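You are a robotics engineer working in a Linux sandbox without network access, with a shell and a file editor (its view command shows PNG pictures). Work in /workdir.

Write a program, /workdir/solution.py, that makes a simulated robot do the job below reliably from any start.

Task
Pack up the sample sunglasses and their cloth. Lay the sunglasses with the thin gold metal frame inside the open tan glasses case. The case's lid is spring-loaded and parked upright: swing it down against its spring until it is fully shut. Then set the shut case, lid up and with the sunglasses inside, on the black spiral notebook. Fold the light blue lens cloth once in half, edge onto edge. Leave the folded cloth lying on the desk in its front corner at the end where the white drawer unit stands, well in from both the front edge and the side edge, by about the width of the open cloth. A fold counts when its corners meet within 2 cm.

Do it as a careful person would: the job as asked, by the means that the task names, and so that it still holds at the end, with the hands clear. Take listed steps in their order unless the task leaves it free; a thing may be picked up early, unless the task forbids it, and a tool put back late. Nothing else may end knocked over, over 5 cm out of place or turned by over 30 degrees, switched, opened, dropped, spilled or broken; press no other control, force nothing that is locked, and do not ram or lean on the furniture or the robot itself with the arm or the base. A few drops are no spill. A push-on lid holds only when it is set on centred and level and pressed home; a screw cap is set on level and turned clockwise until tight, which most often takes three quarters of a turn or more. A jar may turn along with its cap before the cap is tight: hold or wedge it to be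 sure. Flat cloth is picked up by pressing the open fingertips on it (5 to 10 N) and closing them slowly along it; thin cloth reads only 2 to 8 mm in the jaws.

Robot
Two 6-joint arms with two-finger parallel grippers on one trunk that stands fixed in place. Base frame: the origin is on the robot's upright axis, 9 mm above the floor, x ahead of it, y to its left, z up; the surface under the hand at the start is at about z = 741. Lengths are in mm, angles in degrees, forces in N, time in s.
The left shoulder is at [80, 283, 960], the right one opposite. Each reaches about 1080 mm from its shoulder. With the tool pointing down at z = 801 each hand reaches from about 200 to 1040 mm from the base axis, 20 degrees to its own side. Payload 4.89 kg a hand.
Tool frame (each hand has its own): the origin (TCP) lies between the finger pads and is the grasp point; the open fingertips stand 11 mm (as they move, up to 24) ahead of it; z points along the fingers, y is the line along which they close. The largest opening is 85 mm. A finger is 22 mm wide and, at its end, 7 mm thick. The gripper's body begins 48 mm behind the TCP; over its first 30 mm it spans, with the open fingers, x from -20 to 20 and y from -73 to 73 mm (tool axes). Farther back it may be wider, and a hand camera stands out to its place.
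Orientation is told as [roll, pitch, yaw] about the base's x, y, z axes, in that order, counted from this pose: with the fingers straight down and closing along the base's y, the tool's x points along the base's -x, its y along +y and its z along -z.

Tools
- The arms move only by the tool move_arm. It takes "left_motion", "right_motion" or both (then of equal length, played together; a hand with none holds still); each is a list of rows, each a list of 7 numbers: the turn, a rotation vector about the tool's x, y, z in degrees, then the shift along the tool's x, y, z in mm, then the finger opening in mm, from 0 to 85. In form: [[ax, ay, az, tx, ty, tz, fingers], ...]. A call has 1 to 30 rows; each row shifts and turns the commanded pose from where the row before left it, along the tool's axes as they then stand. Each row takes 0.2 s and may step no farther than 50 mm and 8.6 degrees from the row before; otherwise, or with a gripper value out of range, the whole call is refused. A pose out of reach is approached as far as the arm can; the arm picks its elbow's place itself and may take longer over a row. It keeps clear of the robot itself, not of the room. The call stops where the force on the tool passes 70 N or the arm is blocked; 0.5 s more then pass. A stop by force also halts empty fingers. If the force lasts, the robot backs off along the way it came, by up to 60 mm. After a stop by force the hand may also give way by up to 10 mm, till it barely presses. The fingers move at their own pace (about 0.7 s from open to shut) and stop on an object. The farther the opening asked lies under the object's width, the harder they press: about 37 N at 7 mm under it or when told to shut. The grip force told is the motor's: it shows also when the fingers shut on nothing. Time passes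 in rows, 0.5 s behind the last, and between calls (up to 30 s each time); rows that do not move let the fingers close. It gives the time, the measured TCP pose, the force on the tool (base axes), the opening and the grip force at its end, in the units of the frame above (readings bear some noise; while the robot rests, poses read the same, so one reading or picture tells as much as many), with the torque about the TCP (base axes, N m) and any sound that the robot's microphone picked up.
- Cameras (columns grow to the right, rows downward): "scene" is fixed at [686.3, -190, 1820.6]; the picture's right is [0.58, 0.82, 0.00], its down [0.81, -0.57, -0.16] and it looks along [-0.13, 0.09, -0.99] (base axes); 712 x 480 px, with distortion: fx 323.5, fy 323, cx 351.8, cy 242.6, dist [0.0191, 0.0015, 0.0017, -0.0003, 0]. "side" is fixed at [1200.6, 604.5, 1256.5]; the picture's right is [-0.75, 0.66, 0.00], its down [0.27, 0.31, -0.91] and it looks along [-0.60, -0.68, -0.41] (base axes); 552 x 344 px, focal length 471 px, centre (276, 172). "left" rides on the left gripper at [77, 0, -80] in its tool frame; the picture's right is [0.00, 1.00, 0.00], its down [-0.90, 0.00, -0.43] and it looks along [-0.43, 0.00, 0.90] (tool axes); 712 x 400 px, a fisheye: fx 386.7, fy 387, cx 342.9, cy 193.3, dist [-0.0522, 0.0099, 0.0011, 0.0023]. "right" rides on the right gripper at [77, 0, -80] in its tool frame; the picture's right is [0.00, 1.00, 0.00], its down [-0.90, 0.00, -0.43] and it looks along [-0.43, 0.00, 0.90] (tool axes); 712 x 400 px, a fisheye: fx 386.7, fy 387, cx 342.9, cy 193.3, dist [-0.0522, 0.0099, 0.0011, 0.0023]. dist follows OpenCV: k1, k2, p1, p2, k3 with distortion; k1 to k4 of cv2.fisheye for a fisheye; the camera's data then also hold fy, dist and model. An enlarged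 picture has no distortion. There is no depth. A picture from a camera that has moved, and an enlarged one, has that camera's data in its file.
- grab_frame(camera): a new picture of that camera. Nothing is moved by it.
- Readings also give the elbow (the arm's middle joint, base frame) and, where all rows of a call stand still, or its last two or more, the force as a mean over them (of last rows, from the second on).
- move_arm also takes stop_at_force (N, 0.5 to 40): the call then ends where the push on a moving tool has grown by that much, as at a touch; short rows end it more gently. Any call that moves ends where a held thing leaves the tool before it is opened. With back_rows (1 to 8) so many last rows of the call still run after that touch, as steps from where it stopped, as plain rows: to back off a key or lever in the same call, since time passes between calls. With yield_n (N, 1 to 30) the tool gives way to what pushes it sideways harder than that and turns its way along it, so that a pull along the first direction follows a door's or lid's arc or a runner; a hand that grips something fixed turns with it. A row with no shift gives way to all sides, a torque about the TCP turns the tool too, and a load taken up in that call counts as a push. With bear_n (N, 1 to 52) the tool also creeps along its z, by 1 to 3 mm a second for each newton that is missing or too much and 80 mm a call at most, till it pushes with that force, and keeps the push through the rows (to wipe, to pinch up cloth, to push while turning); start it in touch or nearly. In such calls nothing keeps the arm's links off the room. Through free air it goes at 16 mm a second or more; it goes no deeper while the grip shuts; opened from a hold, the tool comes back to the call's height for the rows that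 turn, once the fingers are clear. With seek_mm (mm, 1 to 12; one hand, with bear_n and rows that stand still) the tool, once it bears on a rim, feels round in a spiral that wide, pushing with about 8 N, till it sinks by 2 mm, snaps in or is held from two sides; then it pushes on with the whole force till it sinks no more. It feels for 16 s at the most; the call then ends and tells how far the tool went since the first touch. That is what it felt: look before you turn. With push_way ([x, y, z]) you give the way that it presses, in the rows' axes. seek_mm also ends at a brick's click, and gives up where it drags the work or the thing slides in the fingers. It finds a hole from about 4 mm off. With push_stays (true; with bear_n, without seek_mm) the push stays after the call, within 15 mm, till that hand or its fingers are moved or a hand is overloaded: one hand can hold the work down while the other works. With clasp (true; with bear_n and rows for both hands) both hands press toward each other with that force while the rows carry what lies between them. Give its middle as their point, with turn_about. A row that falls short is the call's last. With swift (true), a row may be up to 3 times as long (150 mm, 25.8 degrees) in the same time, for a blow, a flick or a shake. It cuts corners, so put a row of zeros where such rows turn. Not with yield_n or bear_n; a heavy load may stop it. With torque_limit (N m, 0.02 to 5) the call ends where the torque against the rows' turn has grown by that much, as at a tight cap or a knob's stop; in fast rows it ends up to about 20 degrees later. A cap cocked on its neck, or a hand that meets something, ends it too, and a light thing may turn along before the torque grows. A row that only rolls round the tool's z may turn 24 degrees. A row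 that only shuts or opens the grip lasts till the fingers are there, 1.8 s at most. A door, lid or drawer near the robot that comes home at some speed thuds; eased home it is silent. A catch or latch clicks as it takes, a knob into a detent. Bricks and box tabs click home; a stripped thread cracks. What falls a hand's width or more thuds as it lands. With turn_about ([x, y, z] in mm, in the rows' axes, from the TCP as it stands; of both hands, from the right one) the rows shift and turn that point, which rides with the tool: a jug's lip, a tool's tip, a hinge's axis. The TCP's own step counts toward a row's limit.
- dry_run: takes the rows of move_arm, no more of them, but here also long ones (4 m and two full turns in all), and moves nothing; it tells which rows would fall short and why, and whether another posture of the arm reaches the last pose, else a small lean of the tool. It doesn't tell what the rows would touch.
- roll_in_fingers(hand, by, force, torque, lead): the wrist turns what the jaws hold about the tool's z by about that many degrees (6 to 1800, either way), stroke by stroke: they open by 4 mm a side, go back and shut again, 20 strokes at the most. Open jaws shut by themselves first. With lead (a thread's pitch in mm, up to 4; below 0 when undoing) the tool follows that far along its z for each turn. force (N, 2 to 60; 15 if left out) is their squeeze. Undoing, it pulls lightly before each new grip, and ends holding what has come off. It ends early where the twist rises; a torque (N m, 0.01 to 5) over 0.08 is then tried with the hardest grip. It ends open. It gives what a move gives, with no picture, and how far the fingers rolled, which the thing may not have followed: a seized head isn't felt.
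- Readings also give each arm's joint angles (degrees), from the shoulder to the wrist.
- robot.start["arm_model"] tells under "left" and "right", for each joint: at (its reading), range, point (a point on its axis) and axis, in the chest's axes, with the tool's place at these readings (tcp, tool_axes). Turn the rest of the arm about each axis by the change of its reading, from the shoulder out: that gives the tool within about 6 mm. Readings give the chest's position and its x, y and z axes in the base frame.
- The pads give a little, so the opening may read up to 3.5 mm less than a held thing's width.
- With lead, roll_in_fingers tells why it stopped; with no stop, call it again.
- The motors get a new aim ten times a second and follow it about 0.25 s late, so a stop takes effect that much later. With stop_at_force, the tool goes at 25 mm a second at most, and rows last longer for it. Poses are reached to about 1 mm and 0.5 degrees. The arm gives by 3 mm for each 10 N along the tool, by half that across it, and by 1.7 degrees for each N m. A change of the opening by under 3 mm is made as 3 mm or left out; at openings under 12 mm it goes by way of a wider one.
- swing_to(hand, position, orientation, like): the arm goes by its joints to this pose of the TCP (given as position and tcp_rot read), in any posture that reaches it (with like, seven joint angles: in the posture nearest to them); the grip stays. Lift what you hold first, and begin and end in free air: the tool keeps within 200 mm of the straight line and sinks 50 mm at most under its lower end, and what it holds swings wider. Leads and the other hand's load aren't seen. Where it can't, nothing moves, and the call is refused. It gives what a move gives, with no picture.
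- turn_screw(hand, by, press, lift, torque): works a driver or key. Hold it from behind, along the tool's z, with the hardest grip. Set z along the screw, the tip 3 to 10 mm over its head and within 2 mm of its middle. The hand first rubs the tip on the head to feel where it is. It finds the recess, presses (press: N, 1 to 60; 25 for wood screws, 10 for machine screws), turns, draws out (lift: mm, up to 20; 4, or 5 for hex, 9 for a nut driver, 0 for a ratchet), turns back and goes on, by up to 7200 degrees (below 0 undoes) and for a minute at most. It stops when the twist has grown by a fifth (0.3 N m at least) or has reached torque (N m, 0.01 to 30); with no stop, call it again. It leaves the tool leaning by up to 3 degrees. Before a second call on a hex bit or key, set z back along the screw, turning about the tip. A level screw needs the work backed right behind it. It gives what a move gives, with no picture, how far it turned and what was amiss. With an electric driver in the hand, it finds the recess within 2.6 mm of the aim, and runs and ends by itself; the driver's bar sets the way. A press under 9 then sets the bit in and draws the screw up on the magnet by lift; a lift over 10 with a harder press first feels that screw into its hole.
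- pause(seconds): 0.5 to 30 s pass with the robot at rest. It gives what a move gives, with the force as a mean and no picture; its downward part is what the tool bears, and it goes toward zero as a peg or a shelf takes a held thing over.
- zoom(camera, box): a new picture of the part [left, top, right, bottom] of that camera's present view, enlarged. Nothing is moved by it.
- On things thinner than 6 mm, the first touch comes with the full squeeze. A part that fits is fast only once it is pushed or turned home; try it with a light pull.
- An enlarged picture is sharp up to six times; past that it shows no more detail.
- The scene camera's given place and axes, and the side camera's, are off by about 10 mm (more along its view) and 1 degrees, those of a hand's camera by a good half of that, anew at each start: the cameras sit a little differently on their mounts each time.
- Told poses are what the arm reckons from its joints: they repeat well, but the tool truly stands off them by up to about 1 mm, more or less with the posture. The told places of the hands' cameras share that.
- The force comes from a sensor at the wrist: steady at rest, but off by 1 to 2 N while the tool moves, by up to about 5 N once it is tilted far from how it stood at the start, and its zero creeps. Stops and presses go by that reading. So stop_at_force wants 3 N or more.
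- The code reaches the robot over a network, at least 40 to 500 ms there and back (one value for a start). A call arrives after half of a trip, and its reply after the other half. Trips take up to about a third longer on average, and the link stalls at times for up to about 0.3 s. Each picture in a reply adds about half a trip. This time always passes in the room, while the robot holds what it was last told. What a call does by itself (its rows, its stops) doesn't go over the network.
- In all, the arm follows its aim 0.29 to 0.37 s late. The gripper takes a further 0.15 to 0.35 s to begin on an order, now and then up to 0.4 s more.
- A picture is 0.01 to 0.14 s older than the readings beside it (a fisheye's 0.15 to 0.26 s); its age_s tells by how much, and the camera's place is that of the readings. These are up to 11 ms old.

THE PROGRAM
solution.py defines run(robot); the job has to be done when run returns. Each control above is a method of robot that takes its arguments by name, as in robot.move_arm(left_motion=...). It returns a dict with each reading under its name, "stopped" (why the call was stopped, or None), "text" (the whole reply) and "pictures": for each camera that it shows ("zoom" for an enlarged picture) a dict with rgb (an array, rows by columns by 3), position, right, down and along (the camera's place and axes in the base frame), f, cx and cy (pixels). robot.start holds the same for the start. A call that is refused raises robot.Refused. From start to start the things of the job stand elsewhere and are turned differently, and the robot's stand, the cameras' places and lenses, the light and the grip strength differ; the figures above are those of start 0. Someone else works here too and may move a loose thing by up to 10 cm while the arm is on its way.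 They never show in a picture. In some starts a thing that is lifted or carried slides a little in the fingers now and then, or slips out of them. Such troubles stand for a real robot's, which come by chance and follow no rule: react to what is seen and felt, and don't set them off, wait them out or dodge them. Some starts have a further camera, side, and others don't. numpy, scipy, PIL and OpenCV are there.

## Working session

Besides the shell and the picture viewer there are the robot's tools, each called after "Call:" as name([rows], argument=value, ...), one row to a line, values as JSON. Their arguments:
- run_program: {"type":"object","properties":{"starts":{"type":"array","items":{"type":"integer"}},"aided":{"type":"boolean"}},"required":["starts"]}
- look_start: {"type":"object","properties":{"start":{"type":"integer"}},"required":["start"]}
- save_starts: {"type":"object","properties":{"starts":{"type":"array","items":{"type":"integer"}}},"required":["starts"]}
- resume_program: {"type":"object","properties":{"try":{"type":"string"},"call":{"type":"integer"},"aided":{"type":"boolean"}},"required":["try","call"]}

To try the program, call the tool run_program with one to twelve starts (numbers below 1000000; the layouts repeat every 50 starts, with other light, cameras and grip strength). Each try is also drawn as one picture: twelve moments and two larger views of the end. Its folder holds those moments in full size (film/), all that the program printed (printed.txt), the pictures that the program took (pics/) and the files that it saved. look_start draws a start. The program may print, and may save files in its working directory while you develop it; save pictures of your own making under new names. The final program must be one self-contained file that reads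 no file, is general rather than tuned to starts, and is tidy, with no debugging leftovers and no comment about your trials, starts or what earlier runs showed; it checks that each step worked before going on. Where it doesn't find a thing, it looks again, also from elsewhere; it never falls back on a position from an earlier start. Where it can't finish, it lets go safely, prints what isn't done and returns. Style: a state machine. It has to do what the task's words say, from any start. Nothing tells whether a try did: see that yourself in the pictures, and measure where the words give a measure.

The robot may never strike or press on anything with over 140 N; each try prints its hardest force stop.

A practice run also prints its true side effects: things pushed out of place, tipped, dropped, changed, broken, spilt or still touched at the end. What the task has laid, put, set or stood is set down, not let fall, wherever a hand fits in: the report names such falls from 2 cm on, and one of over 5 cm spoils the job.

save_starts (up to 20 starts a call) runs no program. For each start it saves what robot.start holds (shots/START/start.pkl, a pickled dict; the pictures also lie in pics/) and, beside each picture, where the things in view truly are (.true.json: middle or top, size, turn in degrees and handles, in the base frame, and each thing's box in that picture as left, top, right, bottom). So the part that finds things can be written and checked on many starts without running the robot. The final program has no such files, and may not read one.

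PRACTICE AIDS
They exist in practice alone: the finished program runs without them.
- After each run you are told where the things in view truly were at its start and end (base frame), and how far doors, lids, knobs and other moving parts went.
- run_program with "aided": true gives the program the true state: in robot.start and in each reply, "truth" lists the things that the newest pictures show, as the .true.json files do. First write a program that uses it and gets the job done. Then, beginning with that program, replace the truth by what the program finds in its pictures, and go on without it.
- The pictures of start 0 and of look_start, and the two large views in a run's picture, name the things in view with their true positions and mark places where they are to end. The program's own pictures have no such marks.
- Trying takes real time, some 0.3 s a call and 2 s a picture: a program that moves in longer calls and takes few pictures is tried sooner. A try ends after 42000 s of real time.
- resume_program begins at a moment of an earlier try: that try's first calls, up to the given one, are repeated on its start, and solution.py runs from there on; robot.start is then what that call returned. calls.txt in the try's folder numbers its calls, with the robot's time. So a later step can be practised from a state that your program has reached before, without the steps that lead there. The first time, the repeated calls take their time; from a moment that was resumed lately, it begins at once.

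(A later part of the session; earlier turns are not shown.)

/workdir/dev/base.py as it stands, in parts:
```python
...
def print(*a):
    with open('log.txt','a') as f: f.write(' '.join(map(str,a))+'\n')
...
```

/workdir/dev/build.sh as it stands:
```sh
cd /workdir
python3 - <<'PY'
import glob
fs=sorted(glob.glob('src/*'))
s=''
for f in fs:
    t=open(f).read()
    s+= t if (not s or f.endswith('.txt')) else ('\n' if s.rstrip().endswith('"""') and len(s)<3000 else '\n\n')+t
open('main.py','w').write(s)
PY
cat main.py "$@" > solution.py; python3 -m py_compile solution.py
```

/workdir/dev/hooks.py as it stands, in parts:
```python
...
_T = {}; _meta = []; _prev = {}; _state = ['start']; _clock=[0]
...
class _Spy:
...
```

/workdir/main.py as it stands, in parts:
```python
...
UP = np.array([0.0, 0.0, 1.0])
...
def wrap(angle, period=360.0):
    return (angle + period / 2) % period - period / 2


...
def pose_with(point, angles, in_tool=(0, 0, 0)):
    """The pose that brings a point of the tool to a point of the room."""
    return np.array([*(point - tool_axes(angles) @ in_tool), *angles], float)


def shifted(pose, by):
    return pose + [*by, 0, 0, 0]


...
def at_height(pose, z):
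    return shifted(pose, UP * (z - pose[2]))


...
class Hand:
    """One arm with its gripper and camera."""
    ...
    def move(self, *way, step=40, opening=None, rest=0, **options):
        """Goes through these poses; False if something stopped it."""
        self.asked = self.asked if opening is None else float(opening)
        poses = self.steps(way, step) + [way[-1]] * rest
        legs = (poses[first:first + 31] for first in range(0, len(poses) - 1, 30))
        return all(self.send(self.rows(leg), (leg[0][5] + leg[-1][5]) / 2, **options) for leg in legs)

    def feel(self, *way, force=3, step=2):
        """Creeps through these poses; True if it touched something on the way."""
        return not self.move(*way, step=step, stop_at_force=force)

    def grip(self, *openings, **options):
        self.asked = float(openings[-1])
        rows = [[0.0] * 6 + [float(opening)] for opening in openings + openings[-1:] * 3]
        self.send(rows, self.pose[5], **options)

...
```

```bash
cd /workdir && grep -B1 "STATE set_case" runs/050_start602/log.txt | cut -c1-100; T=$(grep -B1 "STATE set_case" runs/050_start602/log.txt | head -1 | awk '{print $1}'); grep " $T s" runs/050_start602/calls.txt; cat > dev/x1.py <<'EOF'

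def run(robot):
    robot=_Spy(robot); h=Hand(robot,'left'); h.asked=68; robot.grab_frame(camera='scene')
    desk=_T['notebook']['foot_top_z'][0]+0.5
    for rise,asked in ((30,68),(39,73),(39,68),(44,73),(44,68)):
        n=np.array(_T['notebook']['centre']); n[2]=desk; ny=_T['notebook']['yaw']; yaw=wrap(ny+90,180)
        a=pose_with(n+[15,60,24.5+30],(0,0,yaw+20)); h.move(at_height(h.pose,a[2]),a,step=20,rest=1); h.feel(shifted(a,-UP*30),force=5); h.grip(85)
        h.move(at_height(a,desk+24.5+rise),step=8,rest=1); h.grip(asked); o=h.opening
        f=robot.pause(seconds=0.5)['left_contact_force']
        ok=h.move(pose_with(n+[0,0,24.5+rise],(0,0,yaw)),step=20,rest=1); robot.grab_frame(camera='scene')
        t=_T['tan glasses case']; print(rise,asked,'open',o,h.opening,'F',f,ok,'case',np.array(t['centre'])-n,t['tilt'],'nb',np.array(_T['notebook']['centre'])-n,_T['notebook']['yaw']-ny)
        h.grip(85); h.move(shifted(h.pose,UP*30)); robot.grab_frame(camera='scene'); t=_T['tan glasses case']
        g=pose_with(np.array([*t['centre'][:2],desk+37.5]),(0,0,wrap(t['yaw'],180))); h.move(shifted(g,UP*45),rest=1); h.feel(g,force=6,step=3); h.grip(81,68)
EOF
bash dev/build.sh dev/hooks.py dev/x1.py
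```

```text
  132.9 l [532.4, 227.5, 809.9] [-0.2, 0.3, 44.5] F [0.0, -0.7, -1.7] open 76.8 29.7  
STATE set_case desk 755.9 100 
64 132.9 s move_arm
```

Call:
resume_program(try="050_start602", call=64, aided=true)

```text
start 602: the program ran to its end; ended at 266 s after 73 calls; force stops 0; side effects: tan case is still touched; tan case lid is still touched; picture: runs/053_start602/film.png
truly, at the start (base frame, mm): gold sunglasses middle [448.0, 403.0, 771.0], turned -69.0 degrees; tan case top [521.0, 231.0, 757.0], turned -135.0 degrees; tan case lid middle [564.0, 188.0, 813.0], turned to 100.0 degrees (shut 0.0, open 100.0); tan glasses case middle [521.0, 231.0, 766.0], turned -135.0 degrees; notebook middle [384.0, 25.0, 761.0], turned -74.0 degrees; lens cloth middle [471.0, -199.0, 755.0], its own corners [[391.0, -129.0, 755.0], [402.0, -279.0, 755.0], [552.0, -268.0, 755.0], [541.0, -119.0, 755.0]], 100% lying open; desk right corner top [471.0, -204.0, 755.0], turned -90.0 degrees; gold sunglasses outer arm middle [465.0, 396.0, 757.0], turned to 1.2 degrees (shut 0.0, open 86.0); black felt pen cap middle [727.0, 120.0, 761.0], turned -120.0 degrees; eraser middle [671.0, -28.0, 761.0], turned -20.0 degrees; caliper slide middle [668.0, -135.0, 758.0], slid to 0.0 (shut 0.0, open 150.0); caliper middle [665.0, -202.0, 757.0], turned -90.0 degrees; ruler roller middle [846.0, 224.0, 764.0], turned to 0.1 degrees (shut 0.0, open 360.0); rolling ruler middle [864.0, 234.0, 765.0], turned -60.0 degrees; black felt pen middle [871.0, 466.0, 760.0], turned -48.0 degrees; sports frame study sheet middle [918.0, 277.0, 755.0], its own corners [[774.0, 379.0, 756.0], [782.0, 164.0, 755.0], [1061.0, 174.0, 755.0], [1053.0, 390.0,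 755.0]], 100% lying open
truly, at the end (base frame, mm): gold sunglasses middle [390.0, 19.0, 786.0], turned 22.0 degrees; tan case top [387.0, 18.0, 770.0], turned -162.0 degrees; tan case lid middle [387.0, 18.0, 805.0], turned to -0.0 degrees (shut 0.0, open 100.0); tan glasses case middle [387.0, 18.0, 779.0], turned -162.0 degrees; notebook middle [384.0, 25.0, 761.0], turned -74.0 degrees; lens cloth middle [471.0, -199.0, 755.0], its own corners [[391.0, -129.0, 755.0], [402.0, -279.0, 755.0], [552.0, -268.0, 755.0], [541.0, -119.0, 755.0]], 100% lying open; desk right corner top [471.0, -204.0, 755.0], turned -90.0 degrees; gold sunglasses outer arm middle [396.0, 36.0, 773.0], turned to 1.3 degrees (shut 0.0, open 86.0); eraser middle [671.0, -28.0, 761.0], turned -20.0 degrees; caliper slide middle [668.0, -135.0, 758.0], slid to 0.0 (shut 0.0, open 150.0); caliper middle [665.0, -202.0, 757.0], turned -90.0 degrees; black felt pen cap middle [727.0, 120.0, 761.0], turned -120.0 degrees
truly, parts that move: tan case lid turns from 0 (shut) to 100 (open) degrees: 100 at the start, -0 to 100 on the way, -0 at the end; gold sunglasses outer arm turns from 0 (shut) to 86 (open) degrees: 1.2 at the start, 1.2 to 1.5 on the way, 1.3 at the end; caliper slide slides from 0 (shut) to 150 (open) mm: 0 at the start, 0 to 0 on the way, 0 at the end; ruler roller turns from 0 (shut) to 360 (open) degrees: 0.1 at the start, 0.1 to 0.1 on the way, 0.1 at the end
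30 68 open 76.8 76.8 F [-0.1, -0.4, -0.3] True case [-5.  -1.  23.5] 0 nb [0.  0.  5.5] 0.0
39 73 open 76.8 76.8 F [-0.4, -0.6, -0.4] True case [ 0.   0.  23.5] 0 nb [0.  0.  5.5] 0.0
39 68 open 77.2 77.2 F [0.0, -0.6, 0.0] True case [-1.   0.  23.5] 0 nb [0.  0.  5.5] 0.0
44 73 open 72.8 73.2 F [0.2, -0.4, -0.1] True case [13.  37.  23.5] 0 nb [0.  0.  5.5] 0.0
44 68 open 68.0 69.2 F [-0.2, -0.8, 1.0] True case [ 2.  -5.  23.5] 0 nb [0.  0.  5.5] 0.0
```

```bash
cd /workdir && grep -n "NOTEBOOK_TOP\|CASE_GRIPPED_AT\|-UP \* 36" src/* && wc -l src/*
```

```text
src/40_planning.py:4:CASE_FLOOR, CASE_RIM, CASE_GRIPPED_AT, CASE_TOP, NOTEBOOK_TOP = 3, 22, 24.5, 44, 13
src/40_planning.py:39:               box_gap(local_to(scene.notebook, points), (-105, -78, -30), (105, 78, NOTEBOOK_TOP)))
src/40_planning.py:180:    return pose_with(case.centre + UP * CASE_GRIPPED_AT, (*angles[:2], yaw))
src/50_job.py:337:        spots = [find(view, SHUT_CASE, near + UP * raised, reach) for raised in (0, NOTEBOOK_TOP)]
src/50_job.py:344:        case = find(view, SHUT_CASE, near + UP * NOTEBOOK_TOP, reach)
src/50_job.py:382:            hand.move(at_height(hand.pose, self.desk + CASE_GRIPPED_AT + NOTEBOOK_TOP + 17), step=8, rest=1)
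src/50_job.py:389:            over = self.notebook.centre + UP * (CASE_GRIPPED_AT + NOTEBOOK_TOP + 17)
src/50_job.py:402:        hand.feel(shifted(hand.pose, -UP * 36), force=6)
    5 src/00_head.py
  191 src/10_geometry.py
  323 src/20_finding.py
   69 src/30_motion.py
  191 src/40_planning.py
  411 src/50_job.py
  131 src/60_cloth.py.txt
 1321 total
```

```bash
cd /workdir && cat src/00_head.py src/30_motion.py src/40_planning.py
```

```text
"""Packs the gold sunglasses into their case, sets the case on the notebook and folds the lens cloth.

The left hand deals with the sunglasses and the case, the right hand with the cloth. Everything is found with
the hand cameras. Lengths are in mm, angles in degrees, forces in N. The state machine is the class Job.
"""
class Stuck(Exception):
    """The job cannot go on."""


class Hand:
    """One arm with its gripper and camera."""

    def __init__(self, robot, name):
        self.robot, self.name = robot, name
        self.mount = np.zeros(6)
        self.heard_click = False
        self.read(robot.start)
        self.asked = min(85.0, self.opening)

    def read(self, reply, yaw=0.0):
        self.pose = np.array([*reply[f"{self.name}_position"], *reply[f"{self.name}_tcp_rot"]], float)
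        self.pose[5] = yaw + wrap(self.pose[5] - yaw)
        self.opening = reply[f"{self.name}_opening"]
        self.squeeze = reply[f"{self.name}_finger_force"]

    def steps(self, way, step, swing=7):
        poses = [self.pose]
        for pose in way:
            poses += between(poses[-1], pose, step, swing)
        return poses

    def rows(self, poses):
        return [[*map(float, Rotation.from_matrix(tool_axes(a[3:]).T @ tool_axes(b[3:])).as_rotvec(degrees=True)),
                 *map(float, into_tool(a, b[:3])), self.asked] for a, b in zip(poses, poses[1:])]

    def send(self, rows, yaw, **options):
        reply = self.robot.move_arm(**{f"{self.name}_motion": rows}, **options)
        self.heard_click |= "click" in reply["text"]
        jaws_unsettled = "left the tool" in (reply["stopped"] or "")
        self.read(self.robot.pause(seconds=1) if jaws_unsettled else reply, yaw)
        return not reply["stopped"]

    def reaches(self, *way):
        """Whether the arm can take all these poses."""
        lead = self.steps(way[:1], 500, 60)
        picks = np.linspace(0, len(way) - 1, min(len(way), 22)).round().astype(int)
        reply = self.robot.dry_run(**{f"{self.name}_motion": self.rows(lead + [way[pick] for pick in picks[1:]])})
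        return "fall short" not in reply["text"]

    def move(self, *way, step=40, opening=None, rest=0, **options):
        """Goes through these poses; False if something stopped it."""
        self.asked = self.asked if opening is None else float(opening)
        poses = self.steps(way, step) + [way[-1]] * rest
        legs = (poses[first:first + 31] for first in range(0, len(poses) - 1, 30))
        return all(self.send(self.rows(leg), (leg[0][5] + leg[-1][5]) / 2, **options) for leg in legs)

    def feel(self, *way, force=3, step=2):
        """Creeps through these poses; True if it touched something on the way."""
        return not self.move(*way, step=step, stop_at_force=force)

    def grip(self, *openings, **options):
        self.asked = float(openings[-1])
        rows = [[0.0] * 6 + [float(opening)] for opening in openings + openings[-1:] * 3]
        self.send(rows, self.pose[5], **options)

    def is_at(self, pose):
        return np.linalg.norm(self.pose[:3] - pose[:3]) < 4 and np.abs(self.pose[3:] - pose[3:]).max() < 3

    def holds(self, width):
        return (self.squeeze > 2 or self.opening > self.asked + 1.5) and width[0] < self.opening < width[1]

    def look(self):
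        picture = self.robot.grab_frame(camera=self.name)["pictures"][self.name]
        return View(picture, self.pose, self.opening, self.mount)
GLASSES_BODY = np.vstack([rounded_box(141, 36, 10, z, 15) for z in (0, 23)])
GLASSES_OPENING, NUDGE_OPENING = 54, 60
CASE_BODY = np.vstack([rounded_box(172, 82, 10, z, 15) for z in (0, 46)])
CASE_FLOOR, CASE_RIM, CASE_GRIPPED_AT, CASE_TOP, NOTEBOOK_TOP = 3, 22, 24.5, 44, 13
CASE_WALLS, CASE_OPENING = rounded_box(164, 74, 12, CASE_RIM, 3), np.array([80, 35])
PINCH_OPENING, PINCH_DEPTH, FOLD_SPAN = 25, 18, 116
FINGERTIPS = UP * tip_ahead(PINCH_OPENING)

Scene = namedtuple("Scene", "case lid notebook")
Hold = namedtuple("Hold", "yaw roll pitch lens away")


def hand_body(opening):
    """Points over the outside of the gripper and its camera, in the tool frame."""
    tip, half = tip_ahead(opening), opening / 2
    sections = [(tip, 11, half + 7), (tip - 19, 11, half + 11), (tip - 38, 14, half + 22), (-35, 18, half + 28),
                (-55, 20, half + 33), (-78, 20, min(half + 38, 73)), (-100, 40, 60), (-130, 45, 45)]
    fingers = [(sx * x, sy * y, z) for z, x, y in sections for sx in (-1, 1)
               for sy in ((-1, 1) if z > -48 else (-1, -0.6, -0.2, 0.2, 0.6, 1))]
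    return np.array(fingers + list(itertools.product((50, 78, 105), (-22, 0, 22), (-72, -105))))


def lowest_tip(pose, opening):
    return min(from_tool(pose, finger_hull(opening, side)[0])[:, 2].min() for side in (-1, 1))


def box_gap(points, low, high):
    outside = np.maximum(np.subtract(low, points), np.subtract(points, high))
    return (np.linalg.norm(np.maximum(outside, 0), axis=1) + np.minimum(outside.max(1), 0)).min()


def lid_gap(points, scene):
    shut = (local_to(scene.case, points) - HINGE) @ lid_axes(scene.lid) + HINGE
    return box_gap(shut, (-84, -39, CASE_RIM), (84, 39, CASE_TOP))


def low_gap(points, scene):
    return min(box_gap(local_to(scene.case, points), (-84, -39, -30), (84, 39, CASE_RIM)),
               box_gap(local_to(scene.notebook, points), (-105, -78, -30), (105, 78, NOTEBOOK_TOP)))


def approach(pose, height):
    """The way down to a pose: upright at first, then along the fingers."""
    near = backed(pose, 40)
    return [shifted(near, UP * (height - 40)), near, pose]


def glasses_grasp(glasses, hold):
    """The pose that takes the sunglasses across one lens, with the fingertips just off their support."""
    yaw = hold.yaw + wrap(glasses.yaw - hold.yaw, 180)
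    pose = pose_with(glasses.centre + UP * 16 + heading(yaw) * 29 * hold.lens, (hold.roll, hold.pitch, yaw), (0, 0, 12))
    clearance = 0.7 if not glasses.score else 2.5 if hold.roll or hold.pitch else 5
    return backed(pose, glasses.centre[2] + clearance - lowest_tip(pose, 35))


def laying_pose(grasp, glasses, hold, case):
    """The pose that puts the held sunglasses on the case's floor, with the hand leaning away from the lid."""
    yaw = wrap(case.yaw + (180 if hold.away < 0 else 0) - wrap(glasses.yaw - grasp[5], 180))
    angles = (hold.away * np.clip(hold.away * hold.roll, 10, 13), hold.pitch, yaw)
    return pose_with(case.centre + UP * (CASE_FLOOR + 16), angles, into_tool(grasp, glasses.centre + UP * 16))


def above_walls(pose, case):
    """The pose, drawn back so far that the jaws pass over the walls of the case."""
    walls = into_tool(pose, placed(CASE_WALLS, case))
    return backed(pose, max([0] + [tip_ahead(2 * abs(y) - 14) + 1 - z for x, y, z in walls
                                   if abs(x) < 14 and abs(y) < GLASSES_OPENING / 2 + 7]))


def way_off_case(glasses, case):
    """The direction that leads from the case's nearest wall out over the desk, never towards the lid."""
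    x, y, _ = local_to(case, glasses.centre)
    return heading(case.yaw + np.degrees(np.arctan2(min(y, -1), x - np.clip(x, -45, 45))))


def fingertips_on(point, yaw):
    return pose_with(point, (0, 0, yaw), UP * tip_ahead(NUDGE_OPENING))


def dragging_yaw(glasses, scene):
    """The hand's yaw that sets both fingers in a row along the sunglasses; None if the lid is in the way."""
    yaws = sorted((wrap(glasses.yaw + side) for side in (-90, 90)), key=abs)
    bodies = (from_tool(fingertips_on(glasses.centre + UP * 20, yaw), hand_body(NUDGE_OPENING)) for yaw in yaws)
    return next((yaw for yaw, body in zip(yaws, bodies) if abs(yaw) < 130 and lid_gap(body, scene) > 3), None)


def glasses_holds(glasses, scene, tried_ends):
    """The ways to hold the sunglasses: the roomiest and most upright first, an end already tried later."""
    body, costs = hand_body(GLASSES_OPENING), {}
    yaws = wrap(glasses.yaw), wrap(glasses.yaw + 180)
    for yaw, lean, pitch, lens, away in itertools.product(yaws, (0, 10, 16, 22), (0, -12, 12), (-1, 1), (-1, 1)):
        hold = Hold(yaw, lean * away, pitch, lens, away)
        grasp = glasses_grasp(glasses, hold)
        swept = np.vstack([from_tool(pose, body) for pose in approach(grasp, 70) + [backed(grasp, 20)]])
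        cramped = max(0, 14 - lid_gap(swept, scene)) + max(0, 3 - low_gap(swept, scene)) / 2
        cramped += max(0, 80 - apart(glasses.centre + heading(yaw) * 29 * lens, scene.case.centre)) / 5
        wound = max(abs(yaw), abs(laying_pose(grasp, glasses, hold, scene.case)[5]))
        repeats = sum(end @ heading(yaw) * lens > 0 for end in tried_ends)
        costs[hold] = cramped + 8 * repeats + (lean / 8) ** 2 + (pitch / 8) ** 2 + 0.7 * lens + (wound / 105) ** 4
    return sorted(costs, key=costs.get)


def lifting_way(grasp, glasses, scene):
    """The way up from a grasp; sunglasses close behind the lid are first drawn out from under it."""
    body = placed(GLASSES_BODY, glasses)
    column = np.vstack([body + UP * rise for rise in range(0, 110, 10)])

    def cost(shift):
        cramped = max(0, 10 - lid_gap(column + shift, scene)) + max(0, -low_gap(body + shift, scene)) / 2
        return 10 * cramped + np.linalg.norm(shift)

    if local_to(scene.case, glasses.centre)[1] < HINGE[1] or not cost(np.zeros(3)):
        return [shifted(grasp, UP * 36)]
    aside = min((heading(scene.case.yaw + angle) * reach for angle in range(0, 181, 30) for reach in range(5, 60, 5)), key=cost)
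    return [shifted(grasp, aside + UP * rise) for rise in (3, 3, 36)]


def carrying_ways(start, end, load, scene):
    """Ways between two poses that pass the lid: round it if they can, else over it. Low, short ones come first."""
    body = np.vstack([hand_body(35), load])
    middle = load.mean(0)
    margin = np.clip(min(lid_gap(from_tool(pose, body), scene) for pose in (start, end)) - 1, 3, 9)
    ends = [np.append(from_tool(pose, middle), pose[3:]) for pose in (start, end)]
    turned = np.append(ends[0][:3], end[3:])

    def beside(x, y):
        return shifted(ends[1], turn(UP * scene.case.yaw) @ [x, y, 0])

    firsts = [[], [turned], [shifted(stop, (70, 0, 0)) for stop in (ends[0], turned)]]
    lasts = [[]] + [[beside(x, -60)] for x in (0, -170, 170)]
    detours = [first + last for first in firsts for last in lasts]
    detours += [[beside(x, 125), beside(x, -15)] for x in (-175, 175, -215, 215)]
    ways = []
    for detour in detours:
        stops = [ends[0], *detour, ends[1]]
        poses = [start] + [pose_with(stop[:3], stop[3:], middle)
                           for a, b in zip(stops, stops[1:]) for stop in between(a, b, 15, 6)]
        rises = [next(rise for rise in itertools.count(0, 10) if lid_gap(points + UP * rise, scene) > margin)
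                 for points in (from_tool(pose, body) for pose in poses)]
        rises = maximum_filter1d([rise and rise + 10 for rise in rises], 5)
        way = [shifted(pose, UP * rise) for pose, rise in zip(poses, rises)] + [end]
        ways.append((len(poses) + rises.sum() / 12, len(ways), way))
    return [way for _, _, way in sorted(ways)]


def overhang(frame, case):
    """How far a frame reaches out of the case's opening; where, and which way, in the case's frame."""
    points = local_to(case, frame.points)
    sides = np.array([(1, 0, 0), (-1, 0, 0), (0, -1, 0)])
    beyond = points @ sides.T - CASE_OPENING[[0, 0, 1]]
    side = beyond.max(0).argmax()
    return beyond.max(), points[beyond[:, side] > beyond.max() - 4].mean(0) + 2 * sides[side], sides[side]


def facing_lid(case):
    """The hand's yaw that sets both fingers in a row along the case."""
    yaw = wrap(case.yaw + 90)
    return yaw if abs(yaw) < 130 else wrap(yaw, 180)


def nudging_way(frame, case, lean):
    """The way on which the pad of the lower finger of a leaning hand lifts an overhanging frame inwards."""
    beyond, point, outwards = overhang(frame, case)
    yaw = facing_lid(case) if outwards[0] else wrap(case.yaw, 180)
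    finger = np.sign(outwards @ heading(yaw + 90 - case.yaw))
    edge = np.array([point[0], min(point[1], 18), CASE_RIM]) - beyond * outwards
    stops = [(beyond + 14, 45), (beyond + 14, -3), (7, -3), (0, 9), (-12, 13), (-7, 45)]
    return [pose_with(placed(edge + out * outwards + up * UP, case), (-lean * finger, 0, yaw),
                      (0, finger * NUDGE_OPENING / 2, tip_ahead(NUDGE_OPENING))) for out, up in stops]


def lid_contact(case, angle):
    """The point on the lid's top edge that the fingertips bear on, with the lid at this angle."""
    crest = np.array([0, -70, 13]) @ lid_axes(angle).T + HINGE + UP * 8
    return placed(crest, case)


def case_grasp(case, angles):
    yaw = angles[2] + wrap(case.yaw - angles[2], 180)
    return pose_with(case.centre + UP * CASE_GRIPPED_AT, (*angles[:2], yaw))


def over_cloth(cloth, x, z, roll=0):
    """The pose with the fingertips over the cloth's middle line, closing along it."""
    return pose_with(placed(np.array([x, 0, z]), cloth), (roll, 0, cloth.yaw + 90), FINGERTIPS)


def folding_arc(cloth, start, span):
    """The arc on which a pinched edge is laid over, with the hand coming to lean that way."""
    return [over_cloth(cloth, start + span * (1 - np.cos(angle)) / 2, 1 + 55 * np.sin(angle) + 3.8 * angle,
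                       min(45, 17.2 * angle)) for angle in np.linspace(0.2, np.pi, 22)]
```

```bash
cd /workdir && cat src/50_job.py
```

```text
GLASSES_WIDTH, CASE_WIDTH, CLOTH_THICKNESS = (10, 46), (71, 86), 0.6
LID_OPENING, LATCHED_TOP, RIM_WIDTH = 40, 42, 2.4
CLOTH_INSET = 1.22 * CLOTH_SIZE
STEPS = {"glasses": "lay the sunglasses in the case", "lid": "shut the lid", "case": "set the case on the notebook",
         "cloth": "fold the cloth and leave it in the desk's corner"}
LOOKOUTS = {"left": [(410, 340), (410, 90), (410, 590), (620, 340), (620, 90), (620, 590)],
            "right": [(420, -190), (420, -400), (620, -190), (420, 20)]}


def unmoved(now, before, tolerance):
    return now is not None and apart(now.centre, before.centre) < tolerance and abs(wrap(now.yaw - before.yaw, 180)) < 12


def lies_in(case, glasses):
    return (np.abs(local_to(case, glasses.centre)[:2]) <= (60, 32)).all()


def find_open_case(view, near, reach):
    return find(view, OPEN_CASE, near, reach)


class Job:
    """The state machine. Each state is a method that does or checks one step and returns the next state."""

    VISITS = 14

    def __init__(self, robot):
        self.left, self.right = Hand(robot, "left"), Hand(robot, "right")
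        self.desk = 750.0
        self.desk_felt = False
        self.surveys = {}
        self.glasses = self.case = self.lid = self.notebook = self.cloth = self.cloth_place = None
        self.frame = self.hold = self.grasp = self.doubted = None
        self.tried_ends = []
        self.edge_curled = False
        self.nudges = self.missed_pinches = self.fold_pulls = self.fold_gap = 0
        self.done = set()

    def run(self):
        state, visits = self.survey, Counter()
        while state:
            visits[state] += 1
            if visits[state] > self.VISITS:
                raise Stuck(f"no progress at '{state.__name__}'")
            state = state()

    # Moving about and looking

    def on_desk(self, point):
        return np.array([point[0], point[1], self.desk])

    def scene(self):
        return Scene(self.case, self.lid, self.notebook)

    def travel(self, hand, goal, opening=85):
        """Goes to a pose by a way above everything on the desk."""
        start, end = (at_height(pose, max(pose[2], self.desk + 150)) for pose in (hand.pose, goal))
        risen = hand.is_at(start) or hand.move(start, step=25)
        if not (risen and hand.move(end, goal, opening=opening, rest=1)):
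            raise Stuck(f"the {hand.name} arm is blocked")
        if not hand.is_at(goal):
            hand.move(goal, rest=1)

    def view_of(self, hand, point, distance=300, yaw=0, slant=0):
        self.travel(hand, eye_pose(point, distance, yaw, slant))
        return hand.look()

    def park(self, hand):
        side = 1 if hand is self.left else -1
        self.travel(hand, np.array([480, 400 * side, self.desk + 300, 0, 0, 0]))

    def locate(self, hand, name, last, finder):
        """Looks for a thing where it last was, then all over the desk; gives it and a view from straight above."""
        places = [(self.on_desk(last.centre), 320)] if last else []
        for place, distance in places + [(self.on_desk(place), 440) for place in LOOKOUTS[hand.name]]:
            view = self.view_of(hand, place, distance)
            spot = finder(view, place, 0.7 * distance)
            if spot and (distance > 320 or apart(spot.centre, place) > 40):
                place = self.on_desk(spot.centre)
                view = self.view_of(hand, place, 320)
                spot = finder(view, place, 150)
            if spot:
                return spot, view
        raise Stuck(f"no picture shows the {name}")

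    def confirmed(self, seen, spot):
        """A thing's place after a close look; None if it has to be looked for anew. A place found twice holds."""
        if unmoved(seen, spot, 15):
            return seen
        found_twice, self.doubted = unmoved(self.doubted, spot, 7), spot
        return spot if found_twice else None

    def note_desk_height(self, z):
        """Takes over a height felt by touch, and corrects the cameras by it."""
        self.desk, self.desk_felt = z, True
        for hand in (self.left, self.right):
            hand.mount = calibrate(self.surveys[hand], LOOKOUTS[hand.name][0], z, 0.01)[0]
        self.case, self.notebook, self.glasses = (spot._replace(centre=self.on_desk(spot.centre))
                                                  for spot in (self.case, self.notebook, self.glasses))

    # States: getting to know the desk

    def survey(self):
        """Finds how the hand cameras sit, how high the desk is, and roughly where the things are."""
        heights = []
        for hand in (self.right, self.left):
            middle = self.on_desk(LOOKOUTS[hand.name][0])
            views = self.surveys.setdefault(hand, [])
            aim = middle + [60 + 10 * len(views), 0, 0]
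            views += [self.view_of(hand, aim, 340, 70, 27), self.view_of(hand, aim, 320, -70, 17),
                      self.view_of(hand, middle, 520)]
            mount, height, agreeing = calibrate(views, middle, self.desk, 12)
            if agreeing < 50:
                return self.survey
            hand.mount = mount
            heights.append(height)
            if hand is self.right:
                self.park(hand)
        self.desk = float(np.mean(heights))
        overview = self.left.look()
        self.glasses, self.case, self.notebook = (find(overview, shape, self.on_desk(middle), 450)
                                                  for shape in (GLASSES, OPEN_CASE, NOTEBOOK))
        self.notebook = self.notebook or self.locate(self.left, NOTEBOOK.name, None, self.find_notebook)[0]
        return self.check_open_case

    # States: the sunglasses

    def check_open_case(self):
        """Looks into the case: are the sunglasses lying wholly inside?"""
        self.case, view = self.locate(self.left, OPEN_CASE.name, self.case, find_open_case)
        self.lid, proof = lid_angle(view, lining_tone(view), self.case)
        if proof < 0.3:
            self.case = None
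            return self.check_open_case
        self.done.discard("glasses")
        self.frame = find_gold_frame(view, self.case.centre, 60) if self.hold else None
        if self.frame is None or not lies_in(self.case, self.frame):
            return self.take_glasses
        beyond = (np.abs(local_to(self.case, self.frame.points)[:, :2]) - CASE_OPENING).max()
        if beyond < min(self.nudges - 3.5, 1.5):
            self.done.add("glasses")
            return self.shut_lid
        self.nudges += 1
        if abs(wrap(self.frame.yaw - self.case.yaw, 180)) > 30 or self.nudges % 5 == 0:
            return self.take_glasses
        return self.nudge_glasses if overhang(self.frame, self.case)[0] > 3 else self.centre_glasses

    def drag_glasses(self, point, yaw, shift, spin=0):
        """Rests the fingertips on the sunglasses and draws them along."""
        hand = self.left
        self.travel(hand, fingertips_on(point + UP * 62, yaw), NUDGE_OPENING)
        if hand.feel(fingertips_on(point + UP * 12, yaw)):
            hand.move(hand.pose, hand.pose, hand.pose + [*shift, 0, 0, spin], step=2, bear_n=2)
        return self.check_open_case

    def centre_glasses(self):
        """Draws the sunglasses in the case clear of its walls, where the lid would pinch them."""
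        point = placed(np.minimum(local_to(self.case, self.frame.centre), (60, 15, 0)), self.case)
        return self.drag_glasses(point, facing_lid(self.case), self.case.centre - self.frame.centre,
                                 wrap(self.case.yaw - self.frame.yaw, 180))

    def draw_glasses_off_case(self):
        """Draws sunglasses that lean on the case out onto the desk, where the jaws get round them."""
        leaning, shift = self.glasses, 45 * way_off_case(self.glasses, self.case)
        self.glasses, self.tried_ends = leaning._replace(centre=leaning.centre + shift), []
        return self.drag_glasses(leaning.centre, dragging_yaw(leaning, self.scene()), shift)

    def nudge_glasses(self):
        """Eases the part of the sunglasses that rests on the rim into the case."""
        hand = self.left
        ways = (nudging_way(self.frame, self.case, lean) for lean in (35, 24))
        way = next((way for way in ways if hand.reaches(*way)), None)
        if way is None:
            return self.take_glasses
        self.travel(hand, way[0], NUDGE_OPENING)
        hand.feel(*way[1:], force=4, step=3)
        return self.check_open_case

    def find_glasses(self, view, near, reach):
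        """The sunglasses by their lenses; near where they left the fingers, also by their frame alone."""
        spot = find(view, GLASSES, near, reach)
        if spot is None and self.hold:
            frame = find_gold_frame(view, self.on_desk(self.glasses.centre), 100)
            return frame and Spot(frame.centre, frame.yaw, 0)
        return spot

    def carrying_way(self, start, laying, grasp):
        load = into_tool(grasp, placed(GLASSES_BODY, self.glasses))
        ways = carrying_ways(start, backed(laying, 36), load, self.scene())
        return next((way for way in ways if self.left.reaches(*way)), None)

    def choose_hold(self):
        for hold in glasses_holds(self.glasses, self.scene(), self.tried_ends):
            grasp = glasses_grasp(self.glasses, hold)
            laying = laying_pose(grasp, self.glasses, hold, self.case)
            if (self.left.reaches(*approach(backed(grasp, -8), 125)) and self.left.reaches(*approach(laying, 125))
                    and self.carrying_way(lifting_way(grasp, self.glasses, self.scene())[-1], laying, grasp)):
                return hold
        raise Stuck("the sunglasses are out of reach")

    def take_glasses(self):
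        hand = self.left
        self.glasses, _ = self.locate(hand, GLASSES.name, self.glasses, self.find_glasses)
        self.hold = self.choose_hold()
        grasp = glasses_grasp(self.glasses, self.hold)
        leaning = not lies_in(self.case, self.glasses) and above_walls(grasp, self.case)[2] > grasp[2] + 4
        if leaning and self.tried_ends and dragging_yaw(self.glasses, self.scene()) is not None:
            return self.draw_glasses_off_case
        for stage in (0, 1):
            above = approach(glasses_grasp(self.glasses, self.hold), 125)[stage]
            if stage == 0:
                self.travel(hand, above, GLASSES_OPENING)
            elif hand.feel(at_height(above, hand.pose[2]), above, above, force=6, step=10):
                return self.check_open_case
            if self.glasses.score:
                seen = self.confirmed(find(hand.look(), GLASSES, self.glasses.centre, 40), self.glasses)
                if seen is None:
                    return self.check_open_case
                self.glasses = seen
        grasp = glasses_grasp(self.glasses, self.hold)
        hand.move(backed(grasp, 40), step=10)
        self.tried_ends.append(heading(grasp[5]) * self.hold.lens)
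        touched = hand.feel(above_walls(backed(grasp, -12), self.case))
        tip = lowest_tip(hand.pose, GLASSES_OPENING) - self.desk
        if tip > CASE_RIM + 8:
            hand.move(backed(grasp, 40), step=10)
            return self.check_open_case
        if touched and not self.desk_felt and abs(tip) < 6:
            self.note_desk_height(self.desk + tip)
            grasp, tip = glasses_grasp(self.glasses, self.hold), 0
        hand.move(above_walls(backed(grasp, tip if touched else 0), self.case), step=5)
        hand.grip(42, 42, 32)
        while hand.squeeze < 7 and hand.asked > GLASSES_WIDTH[0] + 4:
            hand.grip(hand.asked - 4)
        self.grasp = hand.pose
        if hand.holds(GLASSES_WIDTH):
            hand.move(*lifting_way(self.grasp, self.glasses, self.scene()), step=8, rest=1)
        if not hand.holds(GLASSES_WIDTH):
            return self.free_left_hand
        self.tried_ends = []
        return self.lay_glasses

    def free_left_hand(self):
        """Opens the fingers a little and draws them back from the sunglasses."""
        hand = self.left
        self.glasses = self.glasses._replace(centre=from_tool(hand.pose, into_tool(self.grasp, self.glasses.centre)))
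        hand.grip(min(hand.opening + 10, 85))
        hand.move(backed(hand.pose, 35), step=6)
        hand.move(backed(hand.pose, 50), step=20)
        return self.check_open_case

    def lay_glasses(self):
        """Carries the sunglasses over the case, checks both there, and lowers them to its floor."""
        hand = self.left
        way = self.carrying_way(hand.pose, laying_pose(self.grasp, self.glasses, self.hold, self.case), self.grasp)
        if way is None:
            hand.feel(at_height(hand.pose, self.desk))
            return self.free_left_hand
        arrived = hand.move(*way, rest=1)
        if not hand.holds(GLASSES_WIDTH):
            return self.free_left_hand
        if not arrived:
            return self.lay_glasses
        view = hand.look()
        view.hide(from_tool(hand.pose, into_tool(self.grasp, placed(GLASSES_BODY, self.glasses))))
        case = self.track_case(view)
        if case is None:
            return self.find_case_again
        self.case = case
        laying = laying_pose(self.grasp, self.glasses, self.hold, self.case)
        hand.move(backed(laying, 32), step=10)
        hand.feel(backed(laying, -8))
        return self.free_left_hand

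    def track_case(self, view):
        lining, normals = map(np.vstack, zip(edges_of(OPEN_CASE), lid_edges(self.lid)))
        return self.confirmed(track(view, lining + RIM_WIDTH / 2 * normals, normals, self.case), self.case)

    def find_case_again(self):
        """Looks for the case with the sunglasses in the hand."""
        hand = self.left
        load = into_tool(self.grasp, placed(GLASSES_BODY, self.glasses))
        for aside in (170, -170):
            place = self.case.centre + heading(hand.pose[5] + 90) * aside
            self.travel(hand, eye_pose(place, 290, hand.pose[5]), opening=None)
            view = hand.look()
            view.hide(from_tool(hand.pose, load))
            case = find(view, OPEN_CASE, self.case.centre, 160)
            if case and case.score > 0.62:
                self.case = case
                return self.lay_glasses
        raise Stuck("no picture shows the open case")

    # States: the case

    def shut_lid(self):
        """Bears lightly on the lid's top edge, so that the case stays put, and draws it over until it falls shut."""
        hand = self.left

        def on_lid(angle):
            return pose_with(lid_contact(self.case, angle), (0, 0, facing_lid(self.case)), UP * tip_ahead(LID_OPENING))

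        self.travel(hand, shifted(on_lid(self.lid), UP * 30), LID_OPENING)
        case = self.track_case(hand.look())
        if case is None:
            return self.check_open_case
        self.case = case
        hand.move(shifted(on_lid(self.lid), UP * 14), step=10)
        if not hand.feel(shifted(on_lid(self.lid), -UP * 8)):
            return self.check_open_case
        hand.heard_click = False
        offset = UP * (hand.pose - on_lid(self.lid))[2]
        arc = [shifted(on_lid(angle), offset) for angle in [self.lid] * 2 + list(np.linspace(self.lid, 40, 26))]
        hand.move(*arc, bear_n=5)
        rest_of_way = [at_height(pose, min(pose[2], hand.pose[2])) for pose in map(on_lid, (32, 24, 16))]
        if hand.feel(*rest_of_way, at_height(on_lid(16), on_lid(0)[2] - 9), force=8, step=3):
            return self.press_lid_home
        return self.check_shut_case if hand.heard_click else self.check_open_case

    def press_lid_home(self):
        """Presses on the lowered lid, harder each time, until its catch has taken."""
        hand = self.left
        for force in (0, 16, 24, 32):
            if force:
                hand.move(hand.pose, rest=8, bear_n=force)
            hand.move(shifted(hand.pose, UP * (8 + force / 2)), step=4)
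            hand.feel(shifted(hand.pose, -UP * 40))
            gap = lowest_tip(hand.pose, LID_OPENING) - self.desk - LATCHED_TOP
            if gap > 9:
                break
            if hand.heard_click or (self.desk_felt and gap < 1):
                return self.check_shut_case
        raise Stuck("the lid does not go home")

    def find_shut_case(self, view, near, reach):
        """The shut case, on the desk or on the notebook."""
        spots = [find(view, SHUT_CASE, near + UP * raised, reach) for raised in (0, NOTEBOOK_TOP)]
        fitting = [spot for spot, raised in zip(spots, (False, True))
                   if spot and (np.abs(local_to(self.notebook, spot.centre)[:2]) < (105, 78)).all() == raised]
        return max(fitting, key=lambda spot: spot.score, default=None)

    def find_notebook(self, view, near, reach):
        """The notebook, also with the shut case on it."""
        case = find(view, SHUT_CASE, near + UP * NOTEBOOK_TOP, reach)
        if case:
            view.hide(placed(CASE_BODY, case))
        return find(view, NOTEBOOK, near, reach)

    def check_shut_case(self):
        """Looks at the notebook and the shut case: does the one stand wholly on the other?"""
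        self.done.add("lid")
        self.notebook, _ = self.locate(self.left, NOTEBOOK.name, self.notebook, self.find_notebook)
        self.case, _ = self.locate(self.left, SHUT_CASE.name, self.case, self.find_shut_case)
        foot = local_to(self.notebook, placed(SHUT_CASE.outlines[0], self.case))
        if (np.abs(foot[:, :2]) < (110, 82)).all():
            self.done.add("case")
            self.park(self.left)
            return None if "cloth" in self.done else self.find_corner
        self.done.discard("case")
        return self.take_case

    def take_case(self):
        hand = self.left
        yaw = wrap(self.case.yaw, 180)
        leans = [(roll, pitch, yaw) for roll in (0, 6, -6) for pitch in (0, 12, 24, -12)]
        angles = next((lean for lean in leans if hand.reaches(*approach(case_grasp(self.case, lean), 130))), None)
        if angles is None:
            raise Stuck("the case is out of reach")
        self.travel(self.right, eye_pose(self.notebook.centre, 500, 90, 42))
        self.travel(hand, backed(case_grasp(self.case, angles), 140))
        for height in (55, 40):
            seen = self.confirmed(find(hand.look(), SHUT_CASE, self.case.centre, 30), self.case)
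            if seen is None:
                return self.check_shut_case
            self.case = seen
            hand.move(backed(case_grasp(self.case, angles), height), step=20, rest=1)
        self.grasp = case_grasp(self.case, angles)
        if hand.feel(self.grasp, force=5, step=3) and not hand.is_at(self.grasp):
            return self.check_shut_case
        hand.grip(81, 68)
        if hand.holds(CASE_WIDTH):
            hand.move(at_height(hand.pose, self.desk + CASE_GRIPPED_AT + NOTEBOOK_TOP + 17), step=8, rest=1)
        return self.set_case if hand.holds(CASE_WIDTH) else self.release_case

    def set_case(self):
        """Carries the case over the notebook, has the other hand's camera confirm that, and lowers it."""
        hand = self.left
        for _ in range(3):
            over = self.notebook.centre + UP * (CASE_GRIPPED_AT + NOTEBOOK_TOP + 17)
            yaws = sorted((wrap(self.notebook.yaw), wrap(self.notebook.yaw + 180)), key=lambda yaw: abs(yaw - 15))
            goals = [pose_with(over, (0, self.grasp[4], yaw)) for yaw in yaws]
            hand.move(next((goal for goal in goals if hand.reaches(goal)), goals[0]), step=20, rest=1)
            if not hand.holds(CASE_WIDTH):
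                return self.release_case
            view = self.right.look()
            view.hide(from_tool(hand.pose, into_tool(self.grasp, placed(CASE_BODY, self.case))))
            view.hide(from_tool(hand.pose, hand_body(hand.opening)))
            seen = find(view, NOTEBOOK._replace(enough=0.35), self.notebook.centre, 130)
            if seen is None or self.confirmed(seen, self.notebook):
                break
            self.notebook = seen
        hand.feel(shifted(hand.pose, -UP * 36), force=6)
        return self.release_case

    def release_case(self):
        hand = self.left
        self.case = self.case._replace(centre=hand.pose[:3])
        hand.grip(85)
        hand.move(backed(hand.pose, 45), step=8)
        return self.check_shut_case
```

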